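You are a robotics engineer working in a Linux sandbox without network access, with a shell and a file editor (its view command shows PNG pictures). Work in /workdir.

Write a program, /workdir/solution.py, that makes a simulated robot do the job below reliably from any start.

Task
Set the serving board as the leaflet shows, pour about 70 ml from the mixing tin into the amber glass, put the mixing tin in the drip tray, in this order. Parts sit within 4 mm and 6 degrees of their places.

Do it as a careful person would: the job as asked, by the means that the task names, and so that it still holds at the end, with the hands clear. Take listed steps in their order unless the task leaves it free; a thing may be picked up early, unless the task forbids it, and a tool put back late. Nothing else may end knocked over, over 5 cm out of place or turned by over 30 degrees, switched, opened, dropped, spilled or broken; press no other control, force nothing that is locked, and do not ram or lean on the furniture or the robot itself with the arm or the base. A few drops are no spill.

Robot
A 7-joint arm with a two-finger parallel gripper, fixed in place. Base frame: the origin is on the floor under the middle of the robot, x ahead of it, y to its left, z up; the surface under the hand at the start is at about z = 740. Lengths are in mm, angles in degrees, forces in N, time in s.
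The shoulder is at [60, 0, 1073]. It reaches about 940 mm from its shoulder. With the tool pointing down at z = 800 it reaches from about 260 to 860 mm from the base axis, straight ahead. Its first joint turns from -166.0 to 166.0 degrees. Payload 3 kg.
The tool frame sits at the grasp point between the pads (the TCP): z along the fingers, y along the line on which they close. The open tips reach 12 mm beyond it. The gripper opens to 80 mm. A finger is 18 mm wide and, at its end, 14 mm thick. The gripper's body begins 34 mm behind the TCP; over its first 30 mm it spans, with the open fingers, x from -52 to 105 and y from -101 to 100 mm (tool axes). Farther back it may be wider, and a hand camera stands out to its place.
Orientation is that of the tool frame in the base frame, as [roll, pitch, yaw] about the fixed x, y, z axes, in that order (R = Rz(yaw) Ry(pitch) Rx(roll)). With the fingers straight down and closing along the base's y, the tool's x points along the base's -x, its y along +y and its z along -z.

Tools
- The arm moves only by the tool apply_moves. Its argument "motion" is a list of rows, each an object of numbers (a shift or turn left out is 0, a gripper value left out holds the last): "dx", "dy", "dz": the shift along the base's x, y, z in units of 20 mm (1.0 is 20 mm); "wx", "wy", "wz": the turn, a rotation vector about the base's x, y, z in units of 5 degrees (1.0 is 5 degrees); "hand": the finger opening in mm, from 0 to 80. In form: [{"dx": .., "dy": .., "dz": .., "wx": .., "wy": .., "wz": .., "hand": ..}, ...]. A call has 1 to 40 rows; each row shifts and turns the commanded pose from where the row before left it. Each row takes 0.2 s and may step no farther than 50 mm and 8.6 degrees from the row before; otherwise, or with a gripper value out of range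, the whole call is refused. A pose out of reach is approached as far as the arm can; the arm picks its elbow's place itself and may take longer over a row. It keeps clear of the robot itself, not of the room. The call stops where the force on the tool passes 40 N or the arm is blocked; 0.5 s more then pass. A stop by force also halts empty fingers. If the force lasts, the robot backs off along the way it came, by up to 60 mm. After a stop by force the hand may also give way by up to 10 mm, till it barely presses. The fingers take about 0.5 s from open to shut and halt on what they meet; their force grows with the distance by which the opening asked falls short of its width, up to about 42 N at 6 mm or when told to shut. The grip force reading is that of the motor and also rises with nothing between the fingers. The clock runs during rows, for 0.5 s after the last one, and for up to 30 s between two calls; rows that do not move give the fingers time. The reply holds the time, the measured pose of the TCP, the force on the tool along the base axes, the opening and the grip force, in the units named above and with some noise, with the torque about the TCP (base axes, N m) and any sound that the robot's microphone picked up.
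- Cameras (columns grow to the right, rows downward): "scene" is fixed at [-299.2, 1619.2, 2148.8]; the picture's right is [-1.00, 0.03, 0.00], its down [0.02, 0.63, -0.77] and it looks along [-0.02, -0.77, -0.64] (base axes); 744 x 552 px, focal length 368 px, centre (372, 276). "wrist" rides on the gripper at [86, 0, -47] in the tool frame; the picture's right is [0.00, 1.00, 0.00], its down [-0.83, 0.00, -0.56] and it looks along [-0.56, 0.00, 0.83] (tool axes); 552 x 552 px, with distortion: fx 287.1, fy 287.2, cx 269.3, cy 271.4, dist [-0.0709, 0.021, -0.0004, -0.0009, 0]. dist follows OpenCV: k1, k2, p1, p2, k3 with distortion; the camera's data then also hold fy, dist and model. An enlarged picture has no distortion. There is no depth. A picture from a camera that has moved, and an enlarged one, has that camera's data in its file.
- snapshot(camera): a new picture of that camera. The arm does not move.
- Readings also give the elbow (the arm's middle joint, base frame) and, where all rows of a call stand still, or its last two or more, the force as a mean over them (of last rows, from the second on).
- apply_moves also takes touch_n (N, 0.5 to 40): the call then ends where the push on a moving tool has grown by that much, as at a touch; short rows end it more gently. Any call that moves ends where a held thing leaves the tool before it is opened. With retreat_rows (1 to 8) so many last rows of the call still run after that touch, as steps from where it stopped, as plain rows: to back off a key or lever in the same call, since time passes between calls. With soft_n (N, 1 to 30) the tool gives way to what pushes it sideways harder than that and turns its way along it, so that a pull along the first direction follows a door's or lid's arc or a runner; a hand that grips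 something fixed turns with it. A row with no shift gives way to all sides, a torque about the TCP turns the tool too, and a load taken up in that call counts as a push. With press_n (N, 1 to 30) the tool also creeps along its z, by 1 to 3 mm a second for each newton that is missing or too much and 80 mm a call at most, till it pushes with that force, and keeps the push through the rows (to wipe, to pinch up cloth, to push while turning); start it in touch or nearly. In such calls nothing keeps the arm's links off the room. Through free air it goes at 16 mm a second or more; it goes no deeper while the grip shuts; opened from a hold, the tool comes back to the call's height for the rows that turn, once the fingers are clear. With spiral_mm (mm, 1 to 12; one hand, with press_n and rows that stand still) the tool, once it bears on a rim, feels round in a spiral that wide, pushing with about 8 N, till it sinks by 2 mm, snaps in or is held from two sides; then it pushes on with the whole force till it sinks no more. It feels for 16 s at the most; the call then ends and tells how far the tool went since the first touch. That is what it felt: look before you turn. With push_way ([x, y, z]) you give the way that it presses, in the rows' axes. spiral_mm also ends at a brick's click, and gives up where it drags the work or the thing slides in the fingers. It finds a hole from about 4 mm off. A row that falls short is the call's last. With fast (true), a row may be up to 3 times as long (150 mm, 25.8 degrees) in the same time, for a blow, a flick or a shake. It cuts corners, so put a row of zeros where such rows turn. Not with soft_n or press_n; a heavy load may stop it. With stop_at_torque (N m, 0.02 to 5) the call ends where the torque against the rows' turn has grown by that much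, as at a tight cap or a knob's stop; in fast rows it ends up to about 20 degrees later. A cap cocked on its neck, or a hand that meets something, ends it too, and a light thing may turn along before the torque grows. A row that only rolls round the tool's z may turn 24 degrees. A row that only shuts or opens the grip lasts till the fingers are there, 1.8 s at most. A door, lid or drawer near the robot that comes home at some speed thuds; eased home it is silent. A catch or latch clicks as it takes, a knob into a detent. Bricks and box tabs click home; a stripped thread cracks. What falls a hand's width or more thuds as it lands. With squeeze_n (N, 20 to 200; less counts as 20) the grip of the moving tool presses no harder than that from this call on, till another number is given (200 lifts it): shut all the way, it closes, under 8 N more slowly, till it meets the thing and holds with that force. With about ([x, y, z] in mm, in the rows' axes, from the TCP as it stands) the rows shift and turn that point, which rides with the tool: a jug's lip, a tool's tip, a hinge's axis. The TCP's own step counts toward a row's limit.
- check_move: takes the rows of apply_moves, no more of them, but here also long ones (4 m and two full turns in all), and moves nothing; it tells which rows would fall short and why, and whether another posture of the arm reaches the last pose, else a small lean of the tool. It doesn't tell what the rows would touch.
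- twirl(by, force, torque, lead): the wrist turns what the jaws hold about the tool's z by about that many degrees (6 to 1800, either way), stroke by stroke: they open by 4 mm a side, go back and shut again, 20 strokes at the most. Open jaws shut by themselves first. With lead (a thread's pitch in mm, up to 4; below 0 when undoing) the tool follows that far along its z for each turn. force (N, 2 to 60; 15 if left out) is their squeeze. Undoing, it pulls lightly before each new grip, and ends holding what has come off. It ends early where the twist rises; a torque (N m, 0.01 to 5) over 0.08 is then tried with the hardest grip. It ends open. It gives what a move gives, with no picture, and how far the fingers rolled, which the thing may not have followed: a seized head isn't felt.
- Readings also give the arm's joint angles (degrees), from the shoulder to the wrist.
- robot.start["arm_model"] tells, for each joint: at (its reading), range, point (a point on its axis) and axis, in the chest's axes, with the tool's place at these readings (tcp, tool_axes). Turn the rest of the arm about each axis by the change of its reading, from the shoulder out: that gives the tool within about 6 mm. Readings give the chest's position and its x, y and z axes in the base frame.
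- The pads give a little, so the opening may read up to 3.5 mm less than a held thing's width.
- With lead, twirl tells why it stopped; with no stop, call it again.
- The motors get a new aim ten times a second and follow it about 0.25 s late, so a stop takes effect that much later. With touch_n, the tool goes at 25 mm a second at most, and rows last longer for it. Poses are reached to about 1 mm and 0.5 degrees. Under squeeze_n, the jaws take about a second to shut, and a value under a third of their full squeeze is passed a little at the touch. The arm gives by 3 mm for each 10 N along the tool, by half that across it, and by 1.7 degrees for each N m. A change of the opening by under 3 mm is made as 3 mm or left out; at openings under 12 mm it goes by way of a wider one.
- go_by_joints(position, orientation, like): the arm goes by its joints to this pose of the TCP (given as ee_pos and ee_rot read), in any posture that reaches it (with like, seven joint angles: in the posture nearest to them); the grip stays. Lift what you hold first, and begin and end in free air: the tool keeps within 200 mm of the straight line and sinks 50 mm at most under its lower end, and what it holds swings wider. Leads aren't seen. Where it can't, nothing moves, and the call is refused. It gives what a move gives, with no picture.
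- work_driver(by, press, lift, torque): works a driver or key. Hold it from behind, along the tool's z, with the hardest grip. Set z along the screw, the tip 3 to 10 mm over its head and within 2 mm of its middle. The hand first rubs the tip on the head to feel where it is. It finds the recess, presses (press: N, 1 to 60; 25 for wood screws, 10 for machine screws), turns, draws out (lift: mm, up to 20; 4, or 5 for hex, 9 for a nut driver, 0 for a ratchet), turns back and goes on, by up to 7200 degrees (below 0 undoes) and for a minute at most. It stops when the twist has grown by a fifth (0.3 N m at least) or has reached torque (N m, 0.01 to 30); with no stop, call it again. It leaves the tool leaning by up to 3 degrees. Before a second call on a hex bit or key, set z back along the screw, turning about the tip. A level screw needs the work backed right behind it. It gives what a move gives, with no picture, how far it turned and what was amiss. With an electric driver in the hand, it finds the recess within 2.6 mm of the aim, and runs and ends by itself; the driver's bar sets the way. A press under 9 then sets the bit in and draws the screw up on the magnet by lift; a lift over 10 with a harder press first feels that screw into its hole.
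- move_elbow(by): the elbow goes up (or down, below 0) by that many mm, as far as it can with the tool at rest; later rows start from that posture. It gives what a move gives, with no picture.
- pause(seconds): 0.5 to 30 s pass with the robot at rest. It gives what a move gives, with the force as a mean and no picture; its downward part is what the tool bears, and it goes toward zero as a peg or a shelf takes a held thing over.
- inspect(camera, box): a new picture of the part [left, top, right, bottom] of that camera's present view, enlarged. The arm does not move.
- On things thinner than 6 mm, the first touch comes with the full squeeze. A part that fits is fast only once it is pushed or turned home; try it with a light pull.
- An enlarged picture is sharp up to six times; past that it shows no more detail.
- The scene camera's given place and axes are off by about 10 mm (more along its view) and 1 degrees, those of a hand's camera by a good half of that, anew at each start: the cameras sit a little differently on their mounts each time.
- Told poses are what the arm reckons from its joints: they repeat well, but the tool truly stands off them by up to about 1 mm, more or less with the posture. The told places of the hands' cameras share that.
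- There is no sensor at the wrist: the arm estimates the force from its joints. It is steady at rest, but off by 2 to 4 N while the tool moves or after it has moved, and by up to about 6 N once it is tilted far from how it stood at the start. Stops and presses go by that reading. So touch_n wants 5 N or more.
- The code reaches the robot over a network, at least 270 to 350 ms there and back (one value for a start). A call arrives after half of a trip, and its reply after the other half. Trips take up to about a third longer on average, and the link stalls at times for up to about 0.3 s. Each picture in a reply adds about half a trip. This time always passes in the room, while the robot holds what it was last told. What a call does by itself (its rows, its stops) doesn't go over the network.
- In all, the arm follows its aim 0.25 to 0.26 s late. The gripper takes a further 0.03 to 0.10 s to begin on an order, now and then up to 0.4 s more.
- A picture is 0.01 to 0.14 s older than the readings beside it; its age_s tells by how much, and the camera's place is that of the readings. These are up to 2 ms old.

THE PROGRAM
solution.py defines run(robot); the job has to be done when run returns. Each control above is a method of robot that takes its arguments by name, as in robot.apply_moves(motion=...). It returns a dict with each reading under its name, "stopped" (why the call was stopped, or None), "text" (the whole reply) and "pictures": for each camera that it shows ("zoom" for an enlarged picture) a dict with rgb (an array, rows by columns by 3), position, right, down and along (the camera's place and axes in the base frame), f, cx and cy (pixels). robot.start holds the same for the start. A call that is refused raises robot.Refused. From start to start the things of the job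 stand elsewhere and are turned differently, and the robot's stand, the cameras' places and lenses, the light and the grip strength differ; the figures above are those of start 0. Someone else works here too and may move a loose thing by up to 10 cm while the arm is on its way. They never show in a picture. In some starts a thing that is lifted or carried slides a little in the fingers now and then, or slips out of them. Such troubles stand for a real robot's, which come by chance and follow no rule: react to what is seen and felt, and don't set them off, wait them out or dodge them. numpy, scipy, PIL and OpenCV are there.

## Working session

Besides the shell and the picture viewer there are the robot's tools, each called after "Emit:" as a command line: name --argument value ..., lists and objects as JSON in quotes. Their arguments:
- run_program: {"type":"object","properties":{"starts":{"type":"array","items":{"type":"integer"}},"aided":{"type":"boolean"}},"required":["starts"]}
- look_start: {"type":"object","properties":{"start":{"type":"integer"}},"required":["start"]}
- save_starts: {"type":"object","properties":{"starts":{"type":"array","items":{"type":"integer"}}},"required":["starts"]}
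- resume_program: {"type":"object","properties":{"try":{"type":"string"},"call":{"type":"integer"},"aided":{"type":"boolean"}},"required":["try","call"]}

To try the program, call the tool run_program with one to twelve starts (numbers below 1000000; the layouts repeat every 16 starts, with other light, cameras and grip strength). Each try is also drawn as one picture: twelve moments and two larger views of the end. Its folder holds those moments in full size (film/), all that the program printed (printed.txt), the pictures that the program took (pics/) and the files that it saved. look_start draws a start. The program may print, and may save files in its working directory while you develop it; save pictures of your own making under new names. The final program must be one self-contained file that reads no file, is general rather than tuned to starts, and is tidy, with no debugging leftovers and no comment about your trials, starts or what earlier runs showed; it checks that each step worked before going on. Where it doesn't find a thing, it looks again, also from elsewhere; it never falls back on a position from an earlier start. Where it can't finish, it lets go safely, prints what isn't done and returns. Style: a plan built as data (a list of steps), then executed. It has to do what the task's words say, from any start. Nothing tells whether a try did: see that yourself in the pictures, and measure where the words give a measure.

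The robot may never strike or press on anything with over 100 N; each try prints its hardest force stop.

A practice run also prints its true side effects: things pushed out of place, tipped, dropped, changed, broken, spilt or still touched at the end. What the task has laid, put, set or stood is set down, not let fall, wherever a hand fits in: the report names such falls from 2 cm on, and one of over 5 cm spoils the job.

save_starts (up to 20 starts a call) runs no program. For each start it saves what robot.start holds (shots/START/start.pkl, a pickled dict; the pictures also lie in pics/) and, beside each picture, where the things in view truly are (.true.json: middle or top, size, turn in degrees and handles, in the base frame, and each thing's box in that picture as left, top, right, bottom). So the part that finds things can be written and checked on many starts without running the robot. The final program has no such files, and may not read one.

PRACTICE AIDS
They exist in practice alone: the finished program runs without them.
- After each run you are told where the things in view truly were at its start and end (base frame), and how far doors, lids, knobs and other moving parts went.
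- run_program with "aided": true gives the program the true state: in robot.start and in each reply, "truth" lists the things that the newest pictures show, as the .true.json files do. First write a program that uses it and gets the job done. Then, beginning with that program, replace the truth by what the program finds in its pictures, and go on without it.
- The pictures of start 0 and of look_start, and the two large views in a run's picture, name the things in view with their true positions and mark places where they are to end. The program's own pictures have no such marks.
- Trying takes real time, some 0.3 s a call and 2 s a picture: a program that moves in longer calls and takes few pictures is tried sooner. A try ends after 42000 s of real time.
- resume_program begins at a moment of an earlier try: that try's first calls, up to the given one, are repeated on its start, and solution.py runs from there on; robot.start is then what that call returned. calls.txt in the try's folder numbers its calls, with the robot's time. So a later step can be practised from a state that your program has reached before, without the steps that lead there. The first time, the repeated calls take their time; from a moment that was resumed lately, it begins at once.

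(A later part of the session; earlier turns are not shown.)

```bash
cd /workdir && cat src/30_room.py src/40_view.py
```

```text
# ---------------------------------------------------------------------------------------------
# Room for the hand
# ---------------------------------------------------------------------------------------------

def box_skin(xs, ys, zs, pitch=14.0):
    """Points over the surface of a box."""
    ticks = [np.linspace(a, b, int(np.ceil((b - a) / pitch)) + 1) for a, b in (xs, ys, zs)]
    grid = np.stack(np.meshgrid(*ticks), -1).reshape(-1, 3)
    return grid[((grid == grid.min(0)) | (grid == grid.max(0))).any(1)]


HAND_SKIN = np.vstack([box_skin((-22, 22), (-103, 103), (-60, -34)),
                       box_skin((-27, 27), (-104, 104), (-111, -70), 28.0),
                       box_skin((-53, -30), (-17, 17), (-84, -47)),
                       box_skin((79, 108), (-14, 14), (-85, -52)),
                       box_skin((30, 79), (-6, 6), (-98, -72), 26.0),
                       box_skin((-38, 38), (-90, -44), (-150, -113), 26.0)])


def finger_skin(opening):
    half = opening / 2
    one = np.vstack([box_skin((-9, 9), (half, half + 15), (-6, TIP), 9.0),
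                     box_skin((-11, 11), (half + 10, half + 27), (-34, -18))])
    return np.vstack([one, one * [1, -1, 1]])


def hand_bodies(opening):
    """The parts of the hand that its camera sees, as convex bodies."""
    half = opening / 2
    pad = box_skin((-10, 10), (half - 1, half + 16), (-7, TIP + 1))
    link = np.vstack([box_skin((-10, 10), (half + 6, half + 18), (-8, 4)),
                      box_skin((-12, 12), (half + 14, half + 34), (-36, -30))])
    root = box_skin((-12, 12), (half + 2, half + 30), (-36, -26))
    fingers = [part * [1, side, 1] for part in (pad, link, root) for side in (1, -1)]
    return fingers + [box_skin((-22, 22), (-104, 104), (-60, -33), 60.0)]


class HeightMap:
    """How high the table is built over, on a level grid."""
    CELL, HALF = 2.0, 620.0

    def __init__(self, middle):
        self.corner, self.size = np.array(middle[:2]) - self.HALF, int(2 * self.HALF / self.CELL)
        self.heights = np.zeros((self.size, self.size), np.float32)

    def cells(self, points):
        cells = np.rint((np.asarray(points)[..., :2] - self.corner) / self.CELL)
        return np.clip(cells, 0, self.size - 1).astype(np.int32)

    def points(self):
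        x, y = np.meshgrid(*(start + self.CELL * np.arange(self.size) for start in self.corner))
        return np.stack([x, y, np.full_like(x, TABLE)], -1)

    def covered(self, outline):
        mask = np.zeros(self.heights.shape, np.uint8)
        return cv2.fillConvexPoly(mask, cv2.convexHull(self.cells(outline)), 1) > 0

    def distance_to(self, mask):
        return cv2.distanceTransform((~mask).astype(np.uint8), cv2.DIST_L2, 5) * self.CELL

    def build(self, mask, z):
        self.heights = np.where(mask, np.maximum(self.heights, z), self.heights)

    def clearance(self, points):
        """The distance from each point to the nearest thing on the table; below zero inside."""
        cells = self.cells(points)
        index, nearest = cells[..., 1] * self.size + cells[..., 0], np.float32(200.0)
        z = points[..., 2].astype(np.float32)
        for top in np.unique(self.heights)[1:]:
            built = self.heights >= top
            beside, above = (self.distance_to(built) - self.distance_to(~built)).flat[index], z - top
            outside = np.hypot(np.maximum(beside, 0), np.maximum(above, 0))
            nearest = np.minimum(nearest, outside + np.minimum(np.maximum(beside, above), 0))
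        return nearest


def rate_poses(linkage, room, poses, opening, load=np.zeros((0, 3)), arm_room=None):
    """Rates poses that are come to from above, by free room and by ease of reach.

    The rating is below zero where a pose is unfit. `load` holds points of a thing in the hand,
    and `arm_room` takes the place of `room` for all that is behind the hand.
    """
    points, *angles = columns_of(poses)
    ease, forearm, _ = linkage.solve(points, *angles)
    lifted = np.c_[points[:, :2], np.maximum(points[:, 2], TRAVEL_HEIGHT)]
    ease = np.minimum(ease, linkage.solve(lifted, *angles[:2])[0])
    axes = tool_axes(*angles).transpose(0, 2, 1)
    skin = points[:, None] + np.vstack([HAND_SKIN, load, finger_skin(opening)]) @ axes
    wrist = points[:, None] + np.outer([-140, -180, -220, -260], UP) @ axes
    links = (arm_room or room).clearance(np.concatenate([wrist, forearm], 1))
    free = np.min([room.clearance(skin).min(1), (links - [*[50] * 4, *FOREARM[:, 2]]).min(1),
                   skin[:, :len(HAND_SKIN), 2].min(1) - TABLE - DRIP_TRAY_HEIGHT], 0)
    rating = np.minimum(free - 2, 1.5 * (ease - 2))
    return np.minimum(rating, 14) + 0.15 * np.clip(rating - 14, 0, 40)

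# ---------------------------------------------------------------------------------------------
# Pictures
# ---------------------------------------------------------------------------------------------

class View:
    """A picture from the hand's camera, freed of distortion.

    `hiding` holds the corners of convex bodies that ride with the hand and block the view.
    """

    def __init__(self, picture, hiding, mount):
        told = np.array([[picture["f"], 0, picture["cx"] - 0.5],
                         [0, picture.get("fy", picture["f"]), picture["cy"] - 0.5], [0, 0, 1]])
        self.f, self.centre, self.rgb = float(picture["f"]), told[:2, 2], picture["rgb"]
        if "dist" in picture:
            ideal = told.copy()
            ideal[1, 1] = self.f
            maps = cv2.initUndistortRectifyMap(told, np.array(picture["dist"]), None, ideal,
                                               self.rgb.shape[1::-1], cv2.CV_32FC1)
            self.rgb = cv2.remap(self.rgb, *maps, cv2.INTER_CUBIC, None, cv2.BORDER_REPLICATE)
        axes = np.array([picture["right"], picture["down"], picture["along"]]).T
        self.told = np.array(picture["position"], float), Rotation.from_matrix(axes).as_matrix()
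        self.hiding, self.fields = hiding, {}
        self.logs = np.log(self.rgb.astype(np.float32) + 12)
        soft = cv2.GaussianBlur(self.logs, (0, 0), 1.0)
        self.hue = soft[..., :2] - soft[..., 1:]
        self.remount(mount)

    def placed(self, mount):
        """The camera's place and axes, if it sits off its told place by this shift and turn."""
        eye, axes = self.told
        return eye + axes @ mount[:3], axes @ Rotation.from_rotvec(mount[3:], True).as_matrix()

    def remount(self, mount):
        self.mount, (self.eye, self.axes) = mount, self.placed(mount)
        clear = np.zeros(self.rgb.shape[:2], np.uint8)
        clear[3:-3, 3:-3] = 1
        for corners in self.hiding:
            cv2.fillConvexPoly(clear, cv2.convexHull(self.pixels(corners).astype(np.int32)), 0)
        self.clear = cv2.erode(clear, np.ones((5, 5), np.uint8)).astype(np.float32)

    def hidden_by(self, bodies):
        view = copy.copy(self)
        view.hiding = bodies
        view.remount(self.mount)
        return view

    def local(self, points):
        return (points - self.eye).astype(np.float32) @ self.axes.astype(np.float32)

    def pixels(self, points):
        local = self.local(points)
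        return local[..., :2] * (self.f / np.maximum(local[..., 2:], 5)) + self.centre

    def rays(self, pixels):
        return np.c_[(pixels - self.centre) / self.f, np.ones(len(pixels))]

    @staticmethod
    def sample(layer, pixels):
        """What a layer of the picture holds at these pixels, and zero outside it."""
        flat = pixels.reshape(-1, 2).astype(np.float32)
        rows = np.resize(flat, (len(flat) // 1024 + 1, 1024, 2))
        values = cv2.remap(layer, rows, None, cv2.INTER_LINEAR).reshape(-1, *layer.shape[2:])
        return values[:len(flat)].reshape(pixels.shape[:-1] + layer.shape[2:])

    def edges(self, blur):
        """How plainly an edge runs through each pixel, as a vector at twice its normal's angle."""
        blur = max(0.8, 2 ** (round(2 * np.log2(blur)) / 2))
        if blur not in self.fields:
            soft = cv2.GaussianBlur(self.logs, (0, 0), max(0.6, 0.4 * blur))
            gy, gx = np.gradient(soft, axis=(0, 1))
            tensor = np.stack([gx * gx - gy * gy, 2 * gx * gy, gx * gx + gy * gy], -1).sum(2)
            tensor = cv2.GaussianBlur(tensor, (0, 0), 0.8 * blur)
            energy = tensor[..., 2]
            usual = 2 * np.percentile(energy, 25) + 0.2 * cv2.GaussianBlur(energy, (0, 0), 2 * blur)
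            self.fields[blur] = tensor[..., :2] / (0.8 * energy + usual + 1e-7)[..., None]
        return self.fields[blur]

    def edge_along(self, points, tangents, blur):
        """How well edges run along the tangents, within `blur` mm, and whether the points show."""
        local, way = self.local(points), tangents @ self.axes.astype(np.float32)
        blur = blur * self.f / np.linalg.norm(local[len(local) // 2, 0])
        slope = local[..., :2] / np.maximum(local[..., 2:], 5)
        pixels, way = slope * self.f + self.centre, way[..., :2] - slope * way[..., 2:]
        field = self.sample(self.edges(blur), pixels)
        dx, dy = way[..., 0], way[..., 1]
        along = (field[..., 0] * (dy * dy - dx * dx) - field[..., 1] * 2 * dx * dy)
        return along / (dx * dx + dy * dy + 1e-9), self.sample(self.clear, pixels)

    def like(self, points, hue):
        """How like the given hue the picture is at the points, and whether they show."""
        if hue not in self.fields:
            middle, spread = np.array(hue, np.float32).reshape(2, 2)
            like = 1 / (1 + (((self.hue - middle) / spread) ** 2).sum(2) ** 2)
            burnt_out = (self.rgb[..., 1] > 248) & (middle[1] > 0.3)
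            self.fields[hue] = np.maximum(like, np.float32(0.7) * burnt_out)
        pixels = self.pixels(points)
        return self.sample(self.fields[hue], pixels), self.sample(self.clear, pixels)


# The edges of a wide open pad that the camera sees: both ends, and the way out of the pad.
PAD_EDGES = np.array([[(7.8, 42.5, 10.65), (7.8, 47.5, 10.65), (0, 0, 1)],
                      [(7.8, 49.7, 7.6), (7.8, 49.7, -3.4), (0, 1, 0)],
                      [(6.0, 47.9, -5.35), (-6.0, 47.9, -5.35), (0, 1, 0)],
                      [(-7.9, 46.5, -5.35), (-7.9, 41.5, -5.35), (-1, 0, 0)]])


def shift_by_pads(views, mount):
    """The camera's shift at which the dark pads lie where they belong."""
    grey = cv2.GaussianBlur(np.mean([view.logs.mean(2) for view in views], 0), (0, 0), 0.8)
    first, last, out = np.vstack([PAD_EDGES, PAD_EDGES * [1, -1, 1]]).transpose(1, 0, 2)
    pairs = np.linspace(first, last, 6) + np.multiply.outer([-0.3, 0.3], out[None])
    pairs = (pairs.reshape(2, -1, 3) - CAMERA_AT) @ CAMERA_AXES
    shift, turn = mount[:3], Rotation.from_rotvec(mount[3:], degrees=True).as_matrix()
    for step in (0.4, 0.05):
        shifts = shift + step * np.array(list(itertools.product(range(-9, 10), repeat=3)))
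        local = (pairs[:, None] - shifts[:, None]) @ turn
        dark, light = View.sample(grey, local[..., :2] / local[..., 2:] * views[0].f + views[0].centre)
        shift = shifts[(light - dark).sum(1).argmax()]
    return shift


def fit_mount(views):
    """How the camera sits off its told place, from the marks that the views have in common and
    from the open fingers."""
    sift, marks = cv2.SIFT_create(2000, contrastThreshold=0.02, enable_precise_upscale=True), []
    for view in views:
        grey = cv2.cvtColor(view.rgb, cv2.COLOR_RGB2GRAY)
        spots, looks = sift.detectAndCompute(grey, view.clear.astype(np.uint8))
        if len(spots) > 20:
            marks.append((view, view.rays(np.array([spot.pt for spot in spots])), looks))
    pairs = []
    for (one, rays, looks), (other, other_rays, other_looks) in itertools.combinations(marks, 2):
        same = np.array([(best.queryIdx, best.trainIdx)
                         for best, rival in cv2.BFMatcher().knnMatch(looks, other_looks, k=2)
                         if best.distance < 0.75 * rival.distance])
        if len(same) >= 10:
            pairs.append((one, other, rays[same[:, 0]], other_rays[same[:, 1]]))
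    if len(pairs) < 4:
        raise Trouble("the pictures have too little in common to set the camera by")

    def misses(mount):
        result = []
        for one, other, rays, other_rays in pairs:
            (eye, axes), (other_eye, other_axes) = one.placed(mount), other.placed(mount)
            lines = np.cross(other_eye - eye, other_rays @ other_axes.T) @ axes
            other_lines = np.cross(other_eye - eye, rays @ axes.T) @ other_axes
            slope = np.linalg.norm(np.c_[lines[:, :2], other_lines[:, :2]], axis=1)
            result.append(one.f * (lines * rays).sum(1) / slope)
        return np.concatenate(result)

    mount = np.zeros(6)
    for scale in (4.0, 1.5, 0.5):
        mount = least_squares(misses, mount, loss="cauchy", f_scale=scale).x
    for _ in range(2):
        mount[:3] = shift_by_pads(views, mount)
        mount[3:] = least_squares(lambda turn: misses(np.r_[mount[:3], turn]), mount[3:],
                                  loss="cauchy", f_scale=0.5).x
    return mount
```

```bash
cd /workdir && cat src/50_find.py src/55_liquid.py
```

```text
# ---------------------------------------------------------------------------------------------
# Finding things
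# ---------------------------------------------------------------------------------------------

def circle(radius, z=0.0, count=24, weight=1.0, at=(0.0, 0.0)):
    """A line of a thing: rows of a point, the tangent there, and the weight it has."""
    around = (np.arange(count) + 0.618 * radius) * 360.0 / count
    return np.c_[radius * level(around) + [*at, z], level(around + 90), np.full(count, weight)]


def rectangle(size, z=0.0, count=6, weight=1.0, at=(0.0, 0.0), share=0.8):
    sides, along = [], share * np.linspace(-1, 1, count)[:, None]
    for azimuth in (0.0, 90.0, 180.0, 270.0):
        points = (level(azimuth) + along * level(azimuth + 90)) * [*size, 0] / 2 + [*at, z]
        sides.append(np.c_[points, np.tile([*level(azimuth + 90), weight], (count, 1))])
    return np.vstack(sides)


def cube_edges(side, middle):
    around = np.vstack([rectangle((side, side), z, 3, share=0.7) for z in (-side / 2, side / 2)])
    edges = np.vstack([around, around[around[:, 3] ** 2 > 0.5][:, [2, 1, 0, 5, 4, 3, 6]]])
    return edges + [0, 0, middle, 0, 0, 0, 0]


def patch(inner, outer, z=0.0):
    """Spots where a thing shows its hue, and spots around it where it does not."""
    return np.vstack([circle(inner / 2, z, 4), circle(inner, z, 6), circle(outer, z, 8, -0.5)])


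def prism(*lines):
    return np.vstack(lines)[:, :3]


def block(size, height):
    return prism(*(rectangle(size, z, 2, share=1) for z in (0, -height)))


def weighed(views, poses, marks, read):
    """The weighted mean of what `read` finds at the marks, for each of a thing's poses.

    A pose is a row of x, y, z, yaw and tilt. Marks that do not show count a little against it.
    """
    result, weights = [], marks[:, 6].astype(np.float32)
    whole = np.maximum(weights, 0)
    for part in np.array_split(poses, len(poses) * len(marks) // 200000 + 1):
        axes = turned(part[:, 3], part[:, 4]).astype(np.float32)
        points = part[:, None, :3].astype(np.float32) + marks[:, :3].astype(np.float32) @ axes
        tangents = marks[:, 3:6].astype(np.float32) @ axes
        found, shown = 0, 0
        for view in views:
            values, clear = read(view, points, tangents)
            found, shown = found + (values * clear) @ weights, shown + clear @ whole
        result.append(found / (0.8 * shown + 0.2 * len(views) * whole.sum()))
    return np.concatenate(result)


@dataclass
class Kind:
    """What a kind of thing looks like, in its own axes from the middle of its top.

    `body` holds points of its hull. `period` is the turn after which it looks the same again,
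    `toppled` the height of its top and its tilt when it lies on its side, `sure` the score that
    it has at least in a close look, and `lifted` more lines that show when it is in the hand.
    """
    height: float
    body: np.ndarray
    lines: tuple
    spots: np.ndarray
    hue: tuple
    period: float = 0.0
    toppled: tuple = ()
    sure: float = 0.75
    lifted: tuple = ()
    shortlist = 1500

    def middle(self, thing):
        return thing.points([0.0, 0.0, -self.height / 2])

    @property
    def radius(self):
        return np.linalg.norm(self.body[:, :2], axis=1).max()

    def edges_at(self, view, points, tangents, blur):
        return view.edge_along(points, tangents, blur)

    def line_score(self, views, poses, blur, rough=False):
        marks = self.lines[0][::2] if rough else np.vstack(self.lines)
        return weighed(views, poses, marks, lambda *where: self.edges_at(*where, blur))

    def hue_score(self, views, poses):
        return 0.4 * weighed(views, poses, self.spots, lambda view, at, _: view.like(at, self.hue))


class ClearCube(Kind):
    """A clear cube with rounded edges, known by its outline and by the calm around that."""
    shortlist = 20000

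    def edges_at(self, view, points, tangents, blur):
        normals = np.cross(tangents, points - view.eye.astype(np.float32))
        normals /= np.linalg.norm(normals, axis=-1, keepdims=True)
        facing = (normals * (points - points.mean(-2, keepdims=True))).sum(-1)
        normals *= np.sign(facing)[..., None]
        on, clear = view.edge_along(points + ICE_ROUNDING * normals, tangents, blur)
        beyond = view.edge_along(points + (ICE_ROUNDING + 2.5 * blur) * normals, tangents, blur)[0]
        return 1.5 * on - abs(beyond), clear * (abs(facing) > ICE / 2 - ICE_ROUNDING)


def glass(hue):
    return Kind(GLASS_HEIGHT, prism(circle(GLASS), circle(GLASS, -GLASS_HEIGHT)),
                (circle(GLASS), circle(GLASS_BORE)), patch(18, 75, -50), hue,
                lifted=(circle(GLASS, -GLASS_HEIGHT),))


def tray(size, height, hue, period):
    lines = (rectangle(size, -1, 8), rectangle(np.subtract(size, 9), -3, 8, 0.3))
    spots = patch(0.4 * min(size), 0.75 * max(size))
    return Kind(height, block(size, height), lines, spots, hue, period, sure=1.15)


# Hues are log(red / green) and log(green / blue), followed by the spread of each.
TABLE_HUE, GREY = (-0.13, 0.17, 0.08, 0.13), (0.0, 0.01, 0.08, 0.11)
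HOLLOW = Kind(BOARD_HEIGHT, None, (circle(RECESSES["end recess"][1]),), patch(20, 90),
              (0.19, 0.16, 0.1, 0.12))
ICE_FROM_ABOVE = Kind(ICE, None, (rectangle((ICE, ICE), -ICE_ROUNDING, 8, share=0.75),),
                      patch(9, 50), GREY, 90.0)
KINDS = {
    "board": Kind(BOARD_HEIGHT, block(BOARD_SIZE, BOARD_HEIGHT),
                  (np.vstack([circle(radius, at=at) for at, radius in RECESSES.values()]),
                   rectangle(BOARD_SIZE, count=8), rectangle(LABEL_SIZE, count=3, at=LABEL_AT)),
                  np.vstack([rectangle((26, 5), count=2, at=LABEL_AT),
                             rectangle((64, 26), count=2, weight=-0.5, at=LABEL_AT)]),
                  (0.2, 0.7, 0.3, 0.4), 360.0),
    "drip tray": tray(DRIP_TRAY_SIZE, DRIP_TRAY_HEIGHT, (0.9, 0.06, 0.4, 0.25), 90.0),
    "ice tray": tray(ICE_TRAY_SIZE, ICE_TRAY_HEIGHT, GREY, 180.0),
    "amber glass": glass((0.33, 0.8, 0.25, 0.4)),
    "soda glass": glass((-0.07, 0.11, 0.1, 0.12)),
    "mixing tin": Kind(TIN_HEIGHT, prism(*(circle(TIN + s * (TIN_FOOT - TIN), -s * TIN_HEIGHT)
                                           for s in np.linspace(0, 1, 12))),
                       (circle(TIN), circle(TIN_BORE)), patch(18, 75, -10), (0.03, 0.1, 0.07, 0.2)),
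    "lime": Kind(LIME_HEIGHT, prism(circle(LIME), circle(0.7 * LIME, -LIME_HEIGHT)),
                 (circle(LIME, count=36),), patch(19, 38), (-0.03, 0.45, 0.09, 0.25)),
    "strainer rest": Kind(REST_HEIGHT, prism(circle(REST), circle(REST + 3, -REST_HEIGHT)),
                          (circle(REST), circle(REST_BORE)), patch(14, 52, -6), GREY),
    "strainer": Kind(STRAINER_HEIGHT, prism(circle(STRAINER), circle(STRAINER, -STRAINER_BAND),
                                            circle(4.7, -STRAINER_HEIGHT)),
                     (circle(STRAINER), circle(26.2), circle(23.3, -3.0),
                      circle(STRAINER, -STRAINER_BAND, weight=0.4)),
                     patch(14, 48, -6), GREY, toppled=(31.7, 51.5), sure=1.0),
    "ice block": ClearCube(ICE, block((ICE, ICE), ICE),
                           (cube_edges(ICE - 2 * ICE_ROUNDING, -ICE / 2),), patch(9, 50), GREY, 90.0),
}


def kind_of(name):
    return KINDS[name.rstrip(" 0123456789")]


def spread(poses, *offsets):
    """Each pose with every mix of the offsets to x, y, z, yaw and tilt."""
    mixes = np.stack(np.meshgrid(*offsets, indexing="ij"), -1).reshape(-1, 5)
    return (np.reshape(poses, (-1, 1, 5)) + mixes).reshape(-1, 5)


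def distinct(poses, scores, count, gap):
    """The best poses that lie at least `gap` apart."""
    chosen, scores = [], scores.copy()
    while len(chosen) < count and len(scores) and scores.max() > -np.inf:
        chosen.append(poses[scores.argmax()])
        scores[np.hypot(*(poses[:, :2] - chosen[-1][:2]).T) < gap] = -np.inf
    return chosen


def refine(views, kind, pose, blurs=(2.0, 1.0), rise=False, turn=True):
    """Shifts and turns a pose till the thing's lines lie best on the pictures' edges."""
    lever = np.radians(np.linalg.norm(kind.lines[0][:, :2], axis=1).max())
    turns, tilts = bool(turn and (kind.period or pose[4])), bool(turn and pose[4])
    free = np.array([1, 1, rise or tilts, turns / lever, tilts / lever])
    for blur in blurs:
        for step in (blur, blur / 2, blur / 4):
            for _ in range(4):
                near = spread(pose, *([0, -step * f, step * f] if f else [0] for f in free))
                scores = kind.line_score(views, near, blur)
                pose = near[scores.argmax()]
                if scores.argmax() == 0:
                    break
    score = scores.max() + kind.hue_score(views, pose[None])[0]
    return Thing(pose[:3], wrap(pose[3]), pose[4], float(score))


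def candidates(views, kind, floor, count=5, blurs=(2.0, 1.0)):
    """The likeliest places of a thing that rests on one of the floor points, best first."""
    things = []
    for height, tilt in [(kind.height, 0.0), kind.toppled][:1 + bool(kind.toppled)]:
        poses = np.c_[floor + height * UP, np.zeros((len(floor), 2))]
        hues, period = kind.hue_score(views, poses), 360.0 if tilt else kind.period
        if period:
            keep = np.argsort(-hues)[:kind.shortlist]
            yaws = np.arange(0, period, 15.0 if tilt else 6.0)
            poses, hues = spread(poses[keep], 0, 0, 0, yaws, tilt), np.repeat(hues[keep], len(yaws))
        scores = kind.line_score(views, poses, blurs[0], rough=True) + hues
        starts = distinct(poses, scores, count, 7 * blurs[0])
        things += [refine(views, kind, pose, blurs) for pose in starts]
    things.sort(key=lambda thing: -thing.score)
    return [thing for rank, thing in enumerate(things)
            if all(apart(thing.top, better.top) > 10 for better in things[:rank])]


def find_board(views, floor):
    """The board, by trying each round hollow as one of its large recesses."""
    kind, poses = KINDS["board"], []
    yaws = np.arange(0, 360, 2.0)
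    for hollow in candidates(views, HOLLOW, floor, 8):
        for name in ("end recess", "middle recess"):
            tops = hollow.top - np.r_[RECESSES[name][0], 0] @ turned(yaws, 0.0)
            poses.append(np.c_[tops, yaws, 0 * yaws])
    poses = np.vstack(poses)
    scores = kind.line_score(views, poses, 2.0) + kind.hue_score(views, poses)
    return refine(views, kind, poses[scores.argmax()])


def table_points(middle, radius, pitch=3.0):
    ticks = np.arange(-radius, radius + pitch, pitch)
    offsets = np.stack(np.meshgrid(ticks, ticks, 0.0), -1).reshape(-1, 3)
    return at_height(middle, TABLE) + offsets[np.linalg.norm(offsets, axis=1) <= radius]


# ---------------------------------------------------------------------------------------------
# The liquid in the tin
# ---------------------------------------------------------------------------------------------

def tin_bore(depth):
    return TIN_BORE + (TIN_FOOT_BORE - TIN_BORE) * depth / TIN_DEPTH


def volume_below(depth):
    top, foot = tin_bore(depth), TIN_FOOT_BORE
    return np.pi / 3 * (TIN_DEPTH - depth) * (top * top + top * foot + foot * foot) / 1000


def volume_kept(tilt):
    """What the tin can hold when it is tilted this far."""
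    depths = np.linspace(0, TIN_DEPTH, 400)
    radii = tin_bore(depths)
    chord = np.clip((TIN_BORE - depths / np.tan(np.radians(tilt))) / radii, -1, 1)
    areas = radii ** 2 * (np.arccos(chord) - chord * np.sqrt(1 - chord ** 2))
    return areas.mean() * TIN_DEPTH / 1000


def tilt_keeping(volume):
    return brentq(lambda tilt: volume_kept(tilt) - np.clip(volume, 2.0, 225.0), 1.0, 90.0)


def volume_seen(view, tin):
    """What the tin holds, from the size of the liquid's yellow surface as seen through the mouth."""
    tin = refine([view], KINDS["mixing tin"], tin.row, (1.0, 0.5, 0.25), rise=True, turn=False)
    yellow = cv2.GaussianBlur(view.logs[..., :2].mean(2) - view.logs[..., 2], (0, 0), 1.0)
    depths, aside, scores = np.arange(20.0, TIN_DEPTH, 0.5), np.arange(-5.0, 5.1, 0.5), []
    offsets, ring = spread(np.zeros(5), aside, aside, 0, 0, 0)[:, None, :3], circle(1.0, count=48)
    for depth in depths:
        points = tin.points([0, 0, -depth]) + offsets + tin_bore(depth) * ring[:, :3]
        share = (tin.top[2] - view.eye[2]) / (points[..., 2:] - view.eye[2])
        at_mouth = view.eye + share * (points - view.eye) - tin.top
        edge, shown = view.edge_along(points, ring[:, 3:6], 0.35)
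        shown = shown * (np.linalg.norm(at_mouth, axis=-1) < TIN_BORE - 0.7)
        inside, outside = (view.sample(yellow, view.pixels(points + way * ring[:, :3]))
                           for way in (-0.6, 0.6))
        found = ((edge + np.clip((inside - outside) / 0.15, -1, 1)) * shown).sum(1)
        scores.append((found / (0.7 * shown.sum(1) + 0.3 * len(ring))).max())
    if max(scores) < 0.8:
        raise Missing("the level in the tin cannot be seen")
    return volume_below(depths[np.argmax(scores)])
```

```bash
cd /workdir && cat src/60_scene.py src/80_plan.py
```

```text
# ---------------------------------------------------------------------------------------------
# Keeping track of the table
# ---------------------------------------------------------------------------------------------

# Places of the camera round the board: outward, leftward, turn and lean of the hand.
SURVEY = ((40, 230, 90, 10), (-150, 240, 125, 15), (-180, 0, 180, 5), (-20, 0, 180, 20),
          (-150, -240, 235, 15), (40, -230, 270, 10), (110, 0, 350, 30))
SWEEPS = ((-20.0, 25.0, 70.0), (95.0, 48.0, 2.0, -45.0, -90.0, -135.0))
FLOORS = {"board": BOARD_HEIGHT, "drip tray": TRAY_FLOOR, "ice tray": TRAY_FLOOR}
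LOOSE = ("soda glass", "amber glass", "mixing tin", "lime", "strainer", "strainer rest")
CLOSE, HELD, ICE_BLOCKS = (1.0, 0.5), 0.45, 6


@dataclass
class Hold:
    """How a thing sits in the hand: the hand's lean when the thing is upright, and the way from
    the TCP to the thing's top then (ahead, left, up). In a makeshift hold, which only serves to
    shift the thing, it is turned and tilted by `lie` at that lean."""
    name: str
    lean: float
    offset: np.ndarray
    lie: tuple = (0.0, 0.0)

    @property
    def makeshift(self):
        return any(self.lie)

    @property
    def sideways(self):
        return self.lean > 58

    def frame(self, axes):
        """The thing's axes as columns, for the given axes of the tool."""
        return axes @ tool_axes(0.0, self.lean).T

    def pose_for(self, top, heading, tilt=0.0, roll=0.0):
        pose = Pose(top, heading, self.lean - tilt, roll)
        return pose.shifted(-self.frame(pose.axes) @ self.offset)

    @property
    def load(self):
        body = Thing(self.offset, *self.lie).points(kind_of(self.name).body)
        return body @ tool_axes(0.0, self.lean)


class Scene:
    """What stands where, kept up to date by looking."""

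    def __init__(self, arm):
        self.arm, self.lens = arm, arm.robot.start["pictures"]["wrist"]
        self.mount, self.sweep_views, self.surveys, self.fresh = np.zeros(6), [], 0, False
        self.things, self.hold, self.placed, self.doubts = {}, None, {}, []
        self.ice_in, self.clutter, self.table = {}, None, None

    def __getitem__(self, name):
        if name not in self.things:
            raise Missing(f"the {name} has not been found")
        return self.things[name]

    @property
    def ice_left(self):
        return ICE_BLOCKS - sum(self.ice_in.values())

    def held(self):
        point, axes = self.arm.measured()
        frame = self.hold.frame(axes)
        ahead, _, up = turned(*self.hold.lie) @ frame.T
        top, tilt = point + frame @ self.hold.offset, np.degrees(np.arccos(min(up[2], 1)))
        return Thing(top, azimuth_of(ahead)) if tilt < 3 else Thing(top, azimuth_of(up), tilt)

    def floor(self, middle, radius, pitch=3.0):
        """Points that a thing may rest on."""
        points = table_points(middle, radius, pitch)
        for name in FLOORS.keys() & self.things.keys():
            points[self.within(name, points), 2] += FLOORS[name]
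        for at, _ in RECESSES.values():
            off = (points - self["board"].points([*at, 0]))[:, :2]
            points[np.hypot(*off.T) < 6, 2] -= RECESS_DEPTH
        return points

    def within(self, name, points):
        local = (points - self[name].top) @ turned(self[name].yaw, 0.0).T
        return (abs(local) < KINDS[name].body.max(0))[..., :2].all(-1)

    def hull(self, name):
        return self[name].points(kind_of(name).body)

    def room(self, *without):
        """The height map of all but the named things."""
        room = copy.copy(self.clutter)
        for name in self.things.keys() - without:
            body = self.hull(name)
            room.build(room.covered(body), np.ceil(body[:, 2].max() / 2) * 2)
        return room

    def free_spots(self, *without):
        room = self.room(*without)
        inland = room.distance_to(~self.table | (room.heights > 0)) > 45
        return room.points()[::12, ::12][inland[::12, ::12]]

    def picture(self, at=None, size=None, of_held=False):
        """A new picture; enlarged to span `size` round the point `at`, if that is given."""
        point, axes = self.arm.measured()
        hiding = [point + body @ axes.T for body in hand_bodies(self.arm.opening)]
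        if self.hold and not of_held:
            hiding.append(point + self.hold.load @ axes.T)
        if at is None:
            reply = self.arm.robot.snapshot(camera="wrist")
            return View(reply["pictures"]["wrist"], hiding, self.mount)
        x, y, z = ((at - point) @ axes - CAMERA_AT) @ CAMERA_AXES
        scale, whole = self.lens["f"] / max(z, 20.0), len(self.lens["rgb"])
        half = np.clip(scale * size / 2, whole / 12, whole / 2)
        middle = np.clip(np.array([self.lens["cx"] + scale * x, self.lens["cy"] + scale * y]),
                         half, whole - half)
        box = [int(value) for value in (*(middle - half), *(middle + half))]
        reply = self.arm.robot.inspect(camera="wrist", box=box)
        return View(reply["pictures"]["zoom"], hiding, self.mount)

    def sweep(self):
        """Looks round for the board."""
        linkage, boards = self.arm.linkage, []
        for bearings in SWEEPS:
            here = linkage.bearing(self.arm.point)
            for bearing in min(bearings, bearings[::-1], key=lambda way: abs(way[0] - here)):
                point = at_height(linkage.shoulder + 420 * level(bearing), 1230.0)
                self.arm.travel(Pose(point, bearing + 180, 5.0))
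                view, floor = self.picture(), table_points(linkage.shoulder, 950.0, 4.0)
                shown = view.sample(view.clear, view.pixels(floor)) > 0
                boards.append(find_board([view], floor[shown]))
                self.sweep_views.append(view)
            best = max(boards, key=lambda board: board.score)
            if best.score > 0.65:
                return best
        raise Missing("the board is nowhere to be seen")

    def survey(self):
        """Looks at the table from all sides, each time from other places, and finds everything."""
        linkage, views, closer = self.arm.linkage, [], []
        on_board = [self.hull(name) for name in self.placed]
        ice_tray = self.things.get("ice tray") if self.ice_left else None
        board = self.things.pop("board", None) or self.sweep()
        bearing = linkage.bearing(board.top)
        middle = linkage.at_reach(board.top, min(620.0, apart(board.top, linkage.shoulder)))
        middle += min(self.surveys, 1) * 40 * level(bearing + 140 * self.surveys)
        self.surveys += 1
        for outward, leftward, turn, lean in SURVEY:
            eye = middle + outward * level(bearing) + leftward * level(bearing + 90)
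            pose = Pose(at_height(eye, 1200.0), bearing + turn, lean)
            pose = pose.shifted(-pose.axes @ CAMERA_AT)
            if linkage.ease([pose]) > 2:
                self.arm.travel(pose)
                views.append(self.picture())
                if ice_tray:
                    closer.append(self.picture(ice_tray.top, 440.0))
        if not self.mount.any():
            self.mount = fit_mount(views)
        for view in views + self.sweep_views:
            view.remount(self.mount)
        self.refind_board([view.hidden_by(view.hiding + on_board) for view in views], board)
        self.identify(views, closer)
        self.map_clutter(views + self.sweep_views)
        self.sweep_views, self.fresh = [], True

    def refind_board(self, views, board):
        board = max(find_board(views, table_points(board.top, 250.0)),
                    refine(views, KINDS["board"], board.row), key=lambda thing: thing.score)
        if board.score < (0.65 if self.placed else 0.85):
            raise Missing("the board is not where it seemed to be")
        self.things = {"board": board}

    def identify(self, views, closer):
        board = self["board"]
        for name in ("drip tray", "ice tray"):
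            found = candidates(views, KINDS[name], table_points(board.top, 480.0))[0]
            if found.score > 0.75:
                self.things[name] = found
        for name, step in self.placed.items():
            self.things[name] = step.goal(self)
        floor = self.floor(board.top, 480.0)
        claims = [(name, thing) for name in LOOSE if name not in self.placed
                  for thing in candidates(views, KINDS[name], floor, 6) if thing.score > 0.7]
        if self.ice_left:
            floor = self.floor(self["ice tray"].top, min(190.0 + 120 * len(self.doubts), 430.0), 3.5)
            blocks = candidates(closer or views, KINDS["ice block"], floor, 20)
            claims += [(f"ice block {number}", block) for block in blocks if block.score > 0.42
                       for number in range(self.ice_left)]
        for name, thing in sorted(claims, key=self.merit, reverse=True):
            if name not in self.things and not self.overlaps(name, thing):
                self.things[name] = thing

    def merit(self, claim):
        """A find counts for less where a close look has failed, and the strainer's plain rest
        for less than the strainer, whose rim it passes for."""
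        name, thing = claim
        failed = sum(kind is kind_of(name) and apart(top, thing.top) < 15
                     for kind, top in self.doubts)
        return thing.score - 0.2 * failed - 0.07 * (name == "strainer rest")

    def overlaps(self, name, thing):
        kind = kind_of(name)
        return any(apart(kind.middle(thing), kind_of(other).middle(self[other]))
                   < 0.7 * (kind.radius + kind_of(other).radius)
                   for other in self.things.keys() - FLOORS.keys())

    def map_clutter(self, views):
        """Maps what else hides the table. The wider a thing is, the taller it is taken to be."""
        clutter = self.clutter = HeightMap(self["board"].top)
        floor = clutter.points()
        likes, clears = np.swapaxes([view.like(floor, TABLE_HUE) for view in views], 0, 1)
        bare = cv2.GaussianBlur((likes * clears).sum(0) / (clears.sum(0) + 0.1), (0, 0), 1.2)
        _, regions, sizes, _ = cv2.connectedComponentsWithStats((bare > 0.5).astype(np.uint8))
        self.table = clutter.covered(floor[regions == 1 + sizes[1:, cv2.CC_STAT_AREA].argmax()])
        unknown = clutter.distance_to(self.room().heights > 0) > 10
        inside = clutter.distance_to(~(self.table & unknown & (bare < 0.22)))
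        for width, margin, height in ((6.0, 6.0, 36.0), (36.0, 60.0, 80.0), (60.0, 10.0, 170.0)):
            clutter.build(clutter.distance_to(inside > width) <= margin, TABLE + height)

    def examine(self, name):
        """Looks closely for a loose thing at and about its place."""
        kind, thought = kind_of(name), self[name]
        view = self.picture(thought.top, 125.0)
        found = candidates([view], kind, self.floor(kind.middle(thought), 26.0, 1.5), 3, CLOSE)[0]
        if found.score < kind.sure:
            self.doubts.append((kind, thought.top))
            raise Missing(f"the {name} is not where it was")
        self.things[name] = found
        return found

    def confirm(self, name, view, rise=False):
        """Makes sure that a thing is within a few mm of its place, and tells just where."""
        if name in FLOORS:
            hulls = [self.hull(other) for other in self.things.keys() - FLOORS.keys()]
            view = view.hidden_by(view.hiding + hulls)
        found = refine([view], kind_of(name), self[name].row, (2.0, *CLOSE), rise)
        if found.score < kind_of(name).sure - 0.2:
            raise Missing(f"the {name} is not where it should be")
        return found

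    def look_into(self, name, glass):
        """A close view into a glass, and the point of its axis that is level with the ice's top."""
        depth = GLASS_HEIGHT - GLASS_FLOOR - self.ice_in[name] * ICE
        view = self.picture(glass.top - depth / 3 * UP, 100.0, of_held=True)
        return view, refine([view], KINDS[name], glass.row, CLOSE).top - depth * UP

    def top_block(self, name):
        """The top ice block in a standing glass, with its place given from the glass's axis."""
        (view, middle), aside = self.look_into(name, self[name]), np.arange(-9.5, 9.6, 0.5)
        poses = spread(Thing(middle).row, aside, aside, 0, np.arange(-45.0, 45.0, 2.0), 0)
        scores = ICE_FROM_ABOVE.line_score([view], poses, 0.4)
        poses, scores = (values[np.argsort(-scores)[:3000]] for values in (poses, scores))
        scores = scores + 0.5 * KINDS["ice block"].line_score([view], poses, 0.4)
        best = poses[scores.argmax()]
        return Thing(best[:3] - middle, best[3], score=float(scores.max()))

    def ice_ahead(self):
        """How far a square stack of ice lies off the held glass's axis, toward the camera.

        The far edge of the top block shows as the start of a band of straight lines.
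        """
        view, middle = self.look_into(self.hold.name, self.held())
        xs, ys = np.arange(-28.0, 0.0, 0.25), np.arange(-9.0, 9.1, 0.5)
        grid = np.stack(np.meshgrid(xs, ys, -ICE_ROUNDING), -1)[:, :, 0]
        soft, bands = cv2.GaussianBlur(view.logs, (0, 0), 0.7), []
        for yaw in self.arm.pose.heading + np.arange(-6.0, 6.1, 1.5):
            strip = view.sample(soft, view.pixels(Thing(middle, yaw).points(grid)))
            low, high = np.percentile(np.gradient(strip, xs, axis=1), [25, 75], axis=0)
            bands.append(np.linalg.norm(np.maximum(low, 0) + np.minimum(high, 0), axis=1))
        band = np.minimum(np.sqrt(max(bands, key=np.sum)), 0.5)
        before, after = np.full(12, -1 / 12), np.full(16, 1 / 16)
        return xs[np.correlate(band, [*before, *after]).argmax() + len(before) + 2] + ICE / 2

    def check_neighbours(self):
        """Makes sure that the tall things under the hand have not been moved."""
        if self.fresh:
            self.fresh = False
            return
        view = self.picture()
        for name in self.things.keys() - self.placed.keys():
            kind, thing = kind_of(name), self[name]
            shown = view.sample(view.clear, view.pixels(thing.points(kind.lines[0][:, :3])))
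            if (kind.height > 100 and apart(thing.top, self.arm.point) < 260 and shown.mean() > 0.8
                    and refine([view], kind, thing.row).score < 0.7):
                raise Missing(f"the {name} seems to have been moved")

    def check_hold(self):
        """Sees whether the held thing has slid or swung. Tells whether it was seen at all."""
        hold, (point, axes) = self.hold, self.arm.measured()
        view, kind = self.picture(self.held().top, 130.0, of_held=True), kind_of(hold.name)
        kind = replace(kind, lines=kind.lines + kind.lifted)

        def best(changes, blur):
            frames = axes @ tool_axes(0.0, hold.lean + changes[:, 3]).transpose(0, 2, 1)
            tops = point + np.einsum("nij,nj->ni", frames, hold.offset + changes[:, :3])
            tilts = np.degrees(np.arccos(np.minimum(frames[:, 2, 2], 1)))
            scores = kind.line_score([view], np.c_[tops, azimuth_of(frames[..., 2]), tilts], blur)
            return scores.max(), changes[scores.argmax()]

        nearby = np.arange(-1.0, 1.1, 0.25)
        found = best(spread(np.zeros(5), range(-6, 7), 0, range(-30, 5), range(-12, 13, 2), 0), 1.0)
        stayed, moved = (best(spread(change, nearby, 0, nearby, nearby, 0), 0.5)
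                         for change in (np.zeros(5), found[1]))
        if moved[0] > max(stayed[0] + 0.15, HELD):
            hold.offset, hold.lean = hold.offset + moved[1][:3], hold.lean + moved[1][3]
        return max(stayed[0], moved[0]) > HELD


# ---------------------------------------------------------------------------------------------
# The plan
# ---------------------------------------------------------------------------------------------

@dataclass(frozen=True)
class Step:
    """`skill` is done with the thing `name`, whose top is to end at `at` from the top of `onto`."""
    words: str
    skill: object
    name: str
    onto: str
    at: tuple = (0.0, 0.0, 0.0)
    slack: float = 3.5
    volume: float = 0.0

    def goal(self, scene):
        return Thing(scene[self.onto].points(self.at), scene["board"].yaw)


def into_recess(name, recess):
    at = (*RECESSES[recess][0], KINDS[name].height - RECESS_DEPTH)
    return Step(f"the {name} in the {recess}", Worker.put, name, "board", at)


def ice_into(name):
    steps = []
    for count in (1, 2, 3):
        steps += [Step(f"ice block {count} into the {name}", Worker.drop, "ice block", name,
                       (0.0, 0.0, GRIPS["ice block"].reach + 2.5)),
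                  Step(f"a square stack of {count} in the {name}", Worker.right_ice, "ice block",
                       name)]
    return steps


PLAN = [
    into_recess("soda glass", "end recess"),
    into_recess("amber glass", "middle recess"),
    *ice_into("amber glass"),
    *ice_into("soda glass"),
    into_recess("lime", "small recess"),
    Step("the strainer on the amber glass", Worker.put, "strainer", "amber glass",
         (0.0, 0.0, STRAINER_BAND)),
    Step("70 ml in the amber glass", Worker.pour, "mixing tin", "strainer", volume=70.0),
    Step("the mixing tin in the drip tray", Worker.put, "mixing tin", "drip tray",
         (0.0, 0.0, TIN_HEIGHT + TRAY_FLOOR - DRIP_TRAY_HEIGHT), slack=15.0),
]
ATTEMPTS = 8


def carry_out(worker, step, refused):
    """Tries a step till it has worked. Tells whether it has."""
    worker.planner.tried.clear()
    troubled, unsure = False, not worker.scene.things
    for _ in range(ATTEMPTS):
        try:
            if troubled or unsure:
                worker.recover(unsure)
            unsure = False
            step.skill(worker, step)
            return True
        except (Trouble, refused) as trouble:
            print(f"Trouble with {step.words}: {trouble}.")
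            troubled, unsure = True, unsure or isinstance(trouble, Missing)
    return False


def run(robot):
    worker = Worker(robot)
    for count, step in enumerate(PLAN):
        if not carry_out(worker, step, robot.Refused):
            try:
                worker.recover(False)
                if worker.scene.hold:
                    worker.set_aside()
            except (Trouble, robot.Refused) as trouble:
                print(f"Trouble with letting go: {trouble}.")
            print("Not done: " + "; ".join(step.words for step in PLAN[count:]) + ".")
            return
        print(f"Done: {step.words}.")
```

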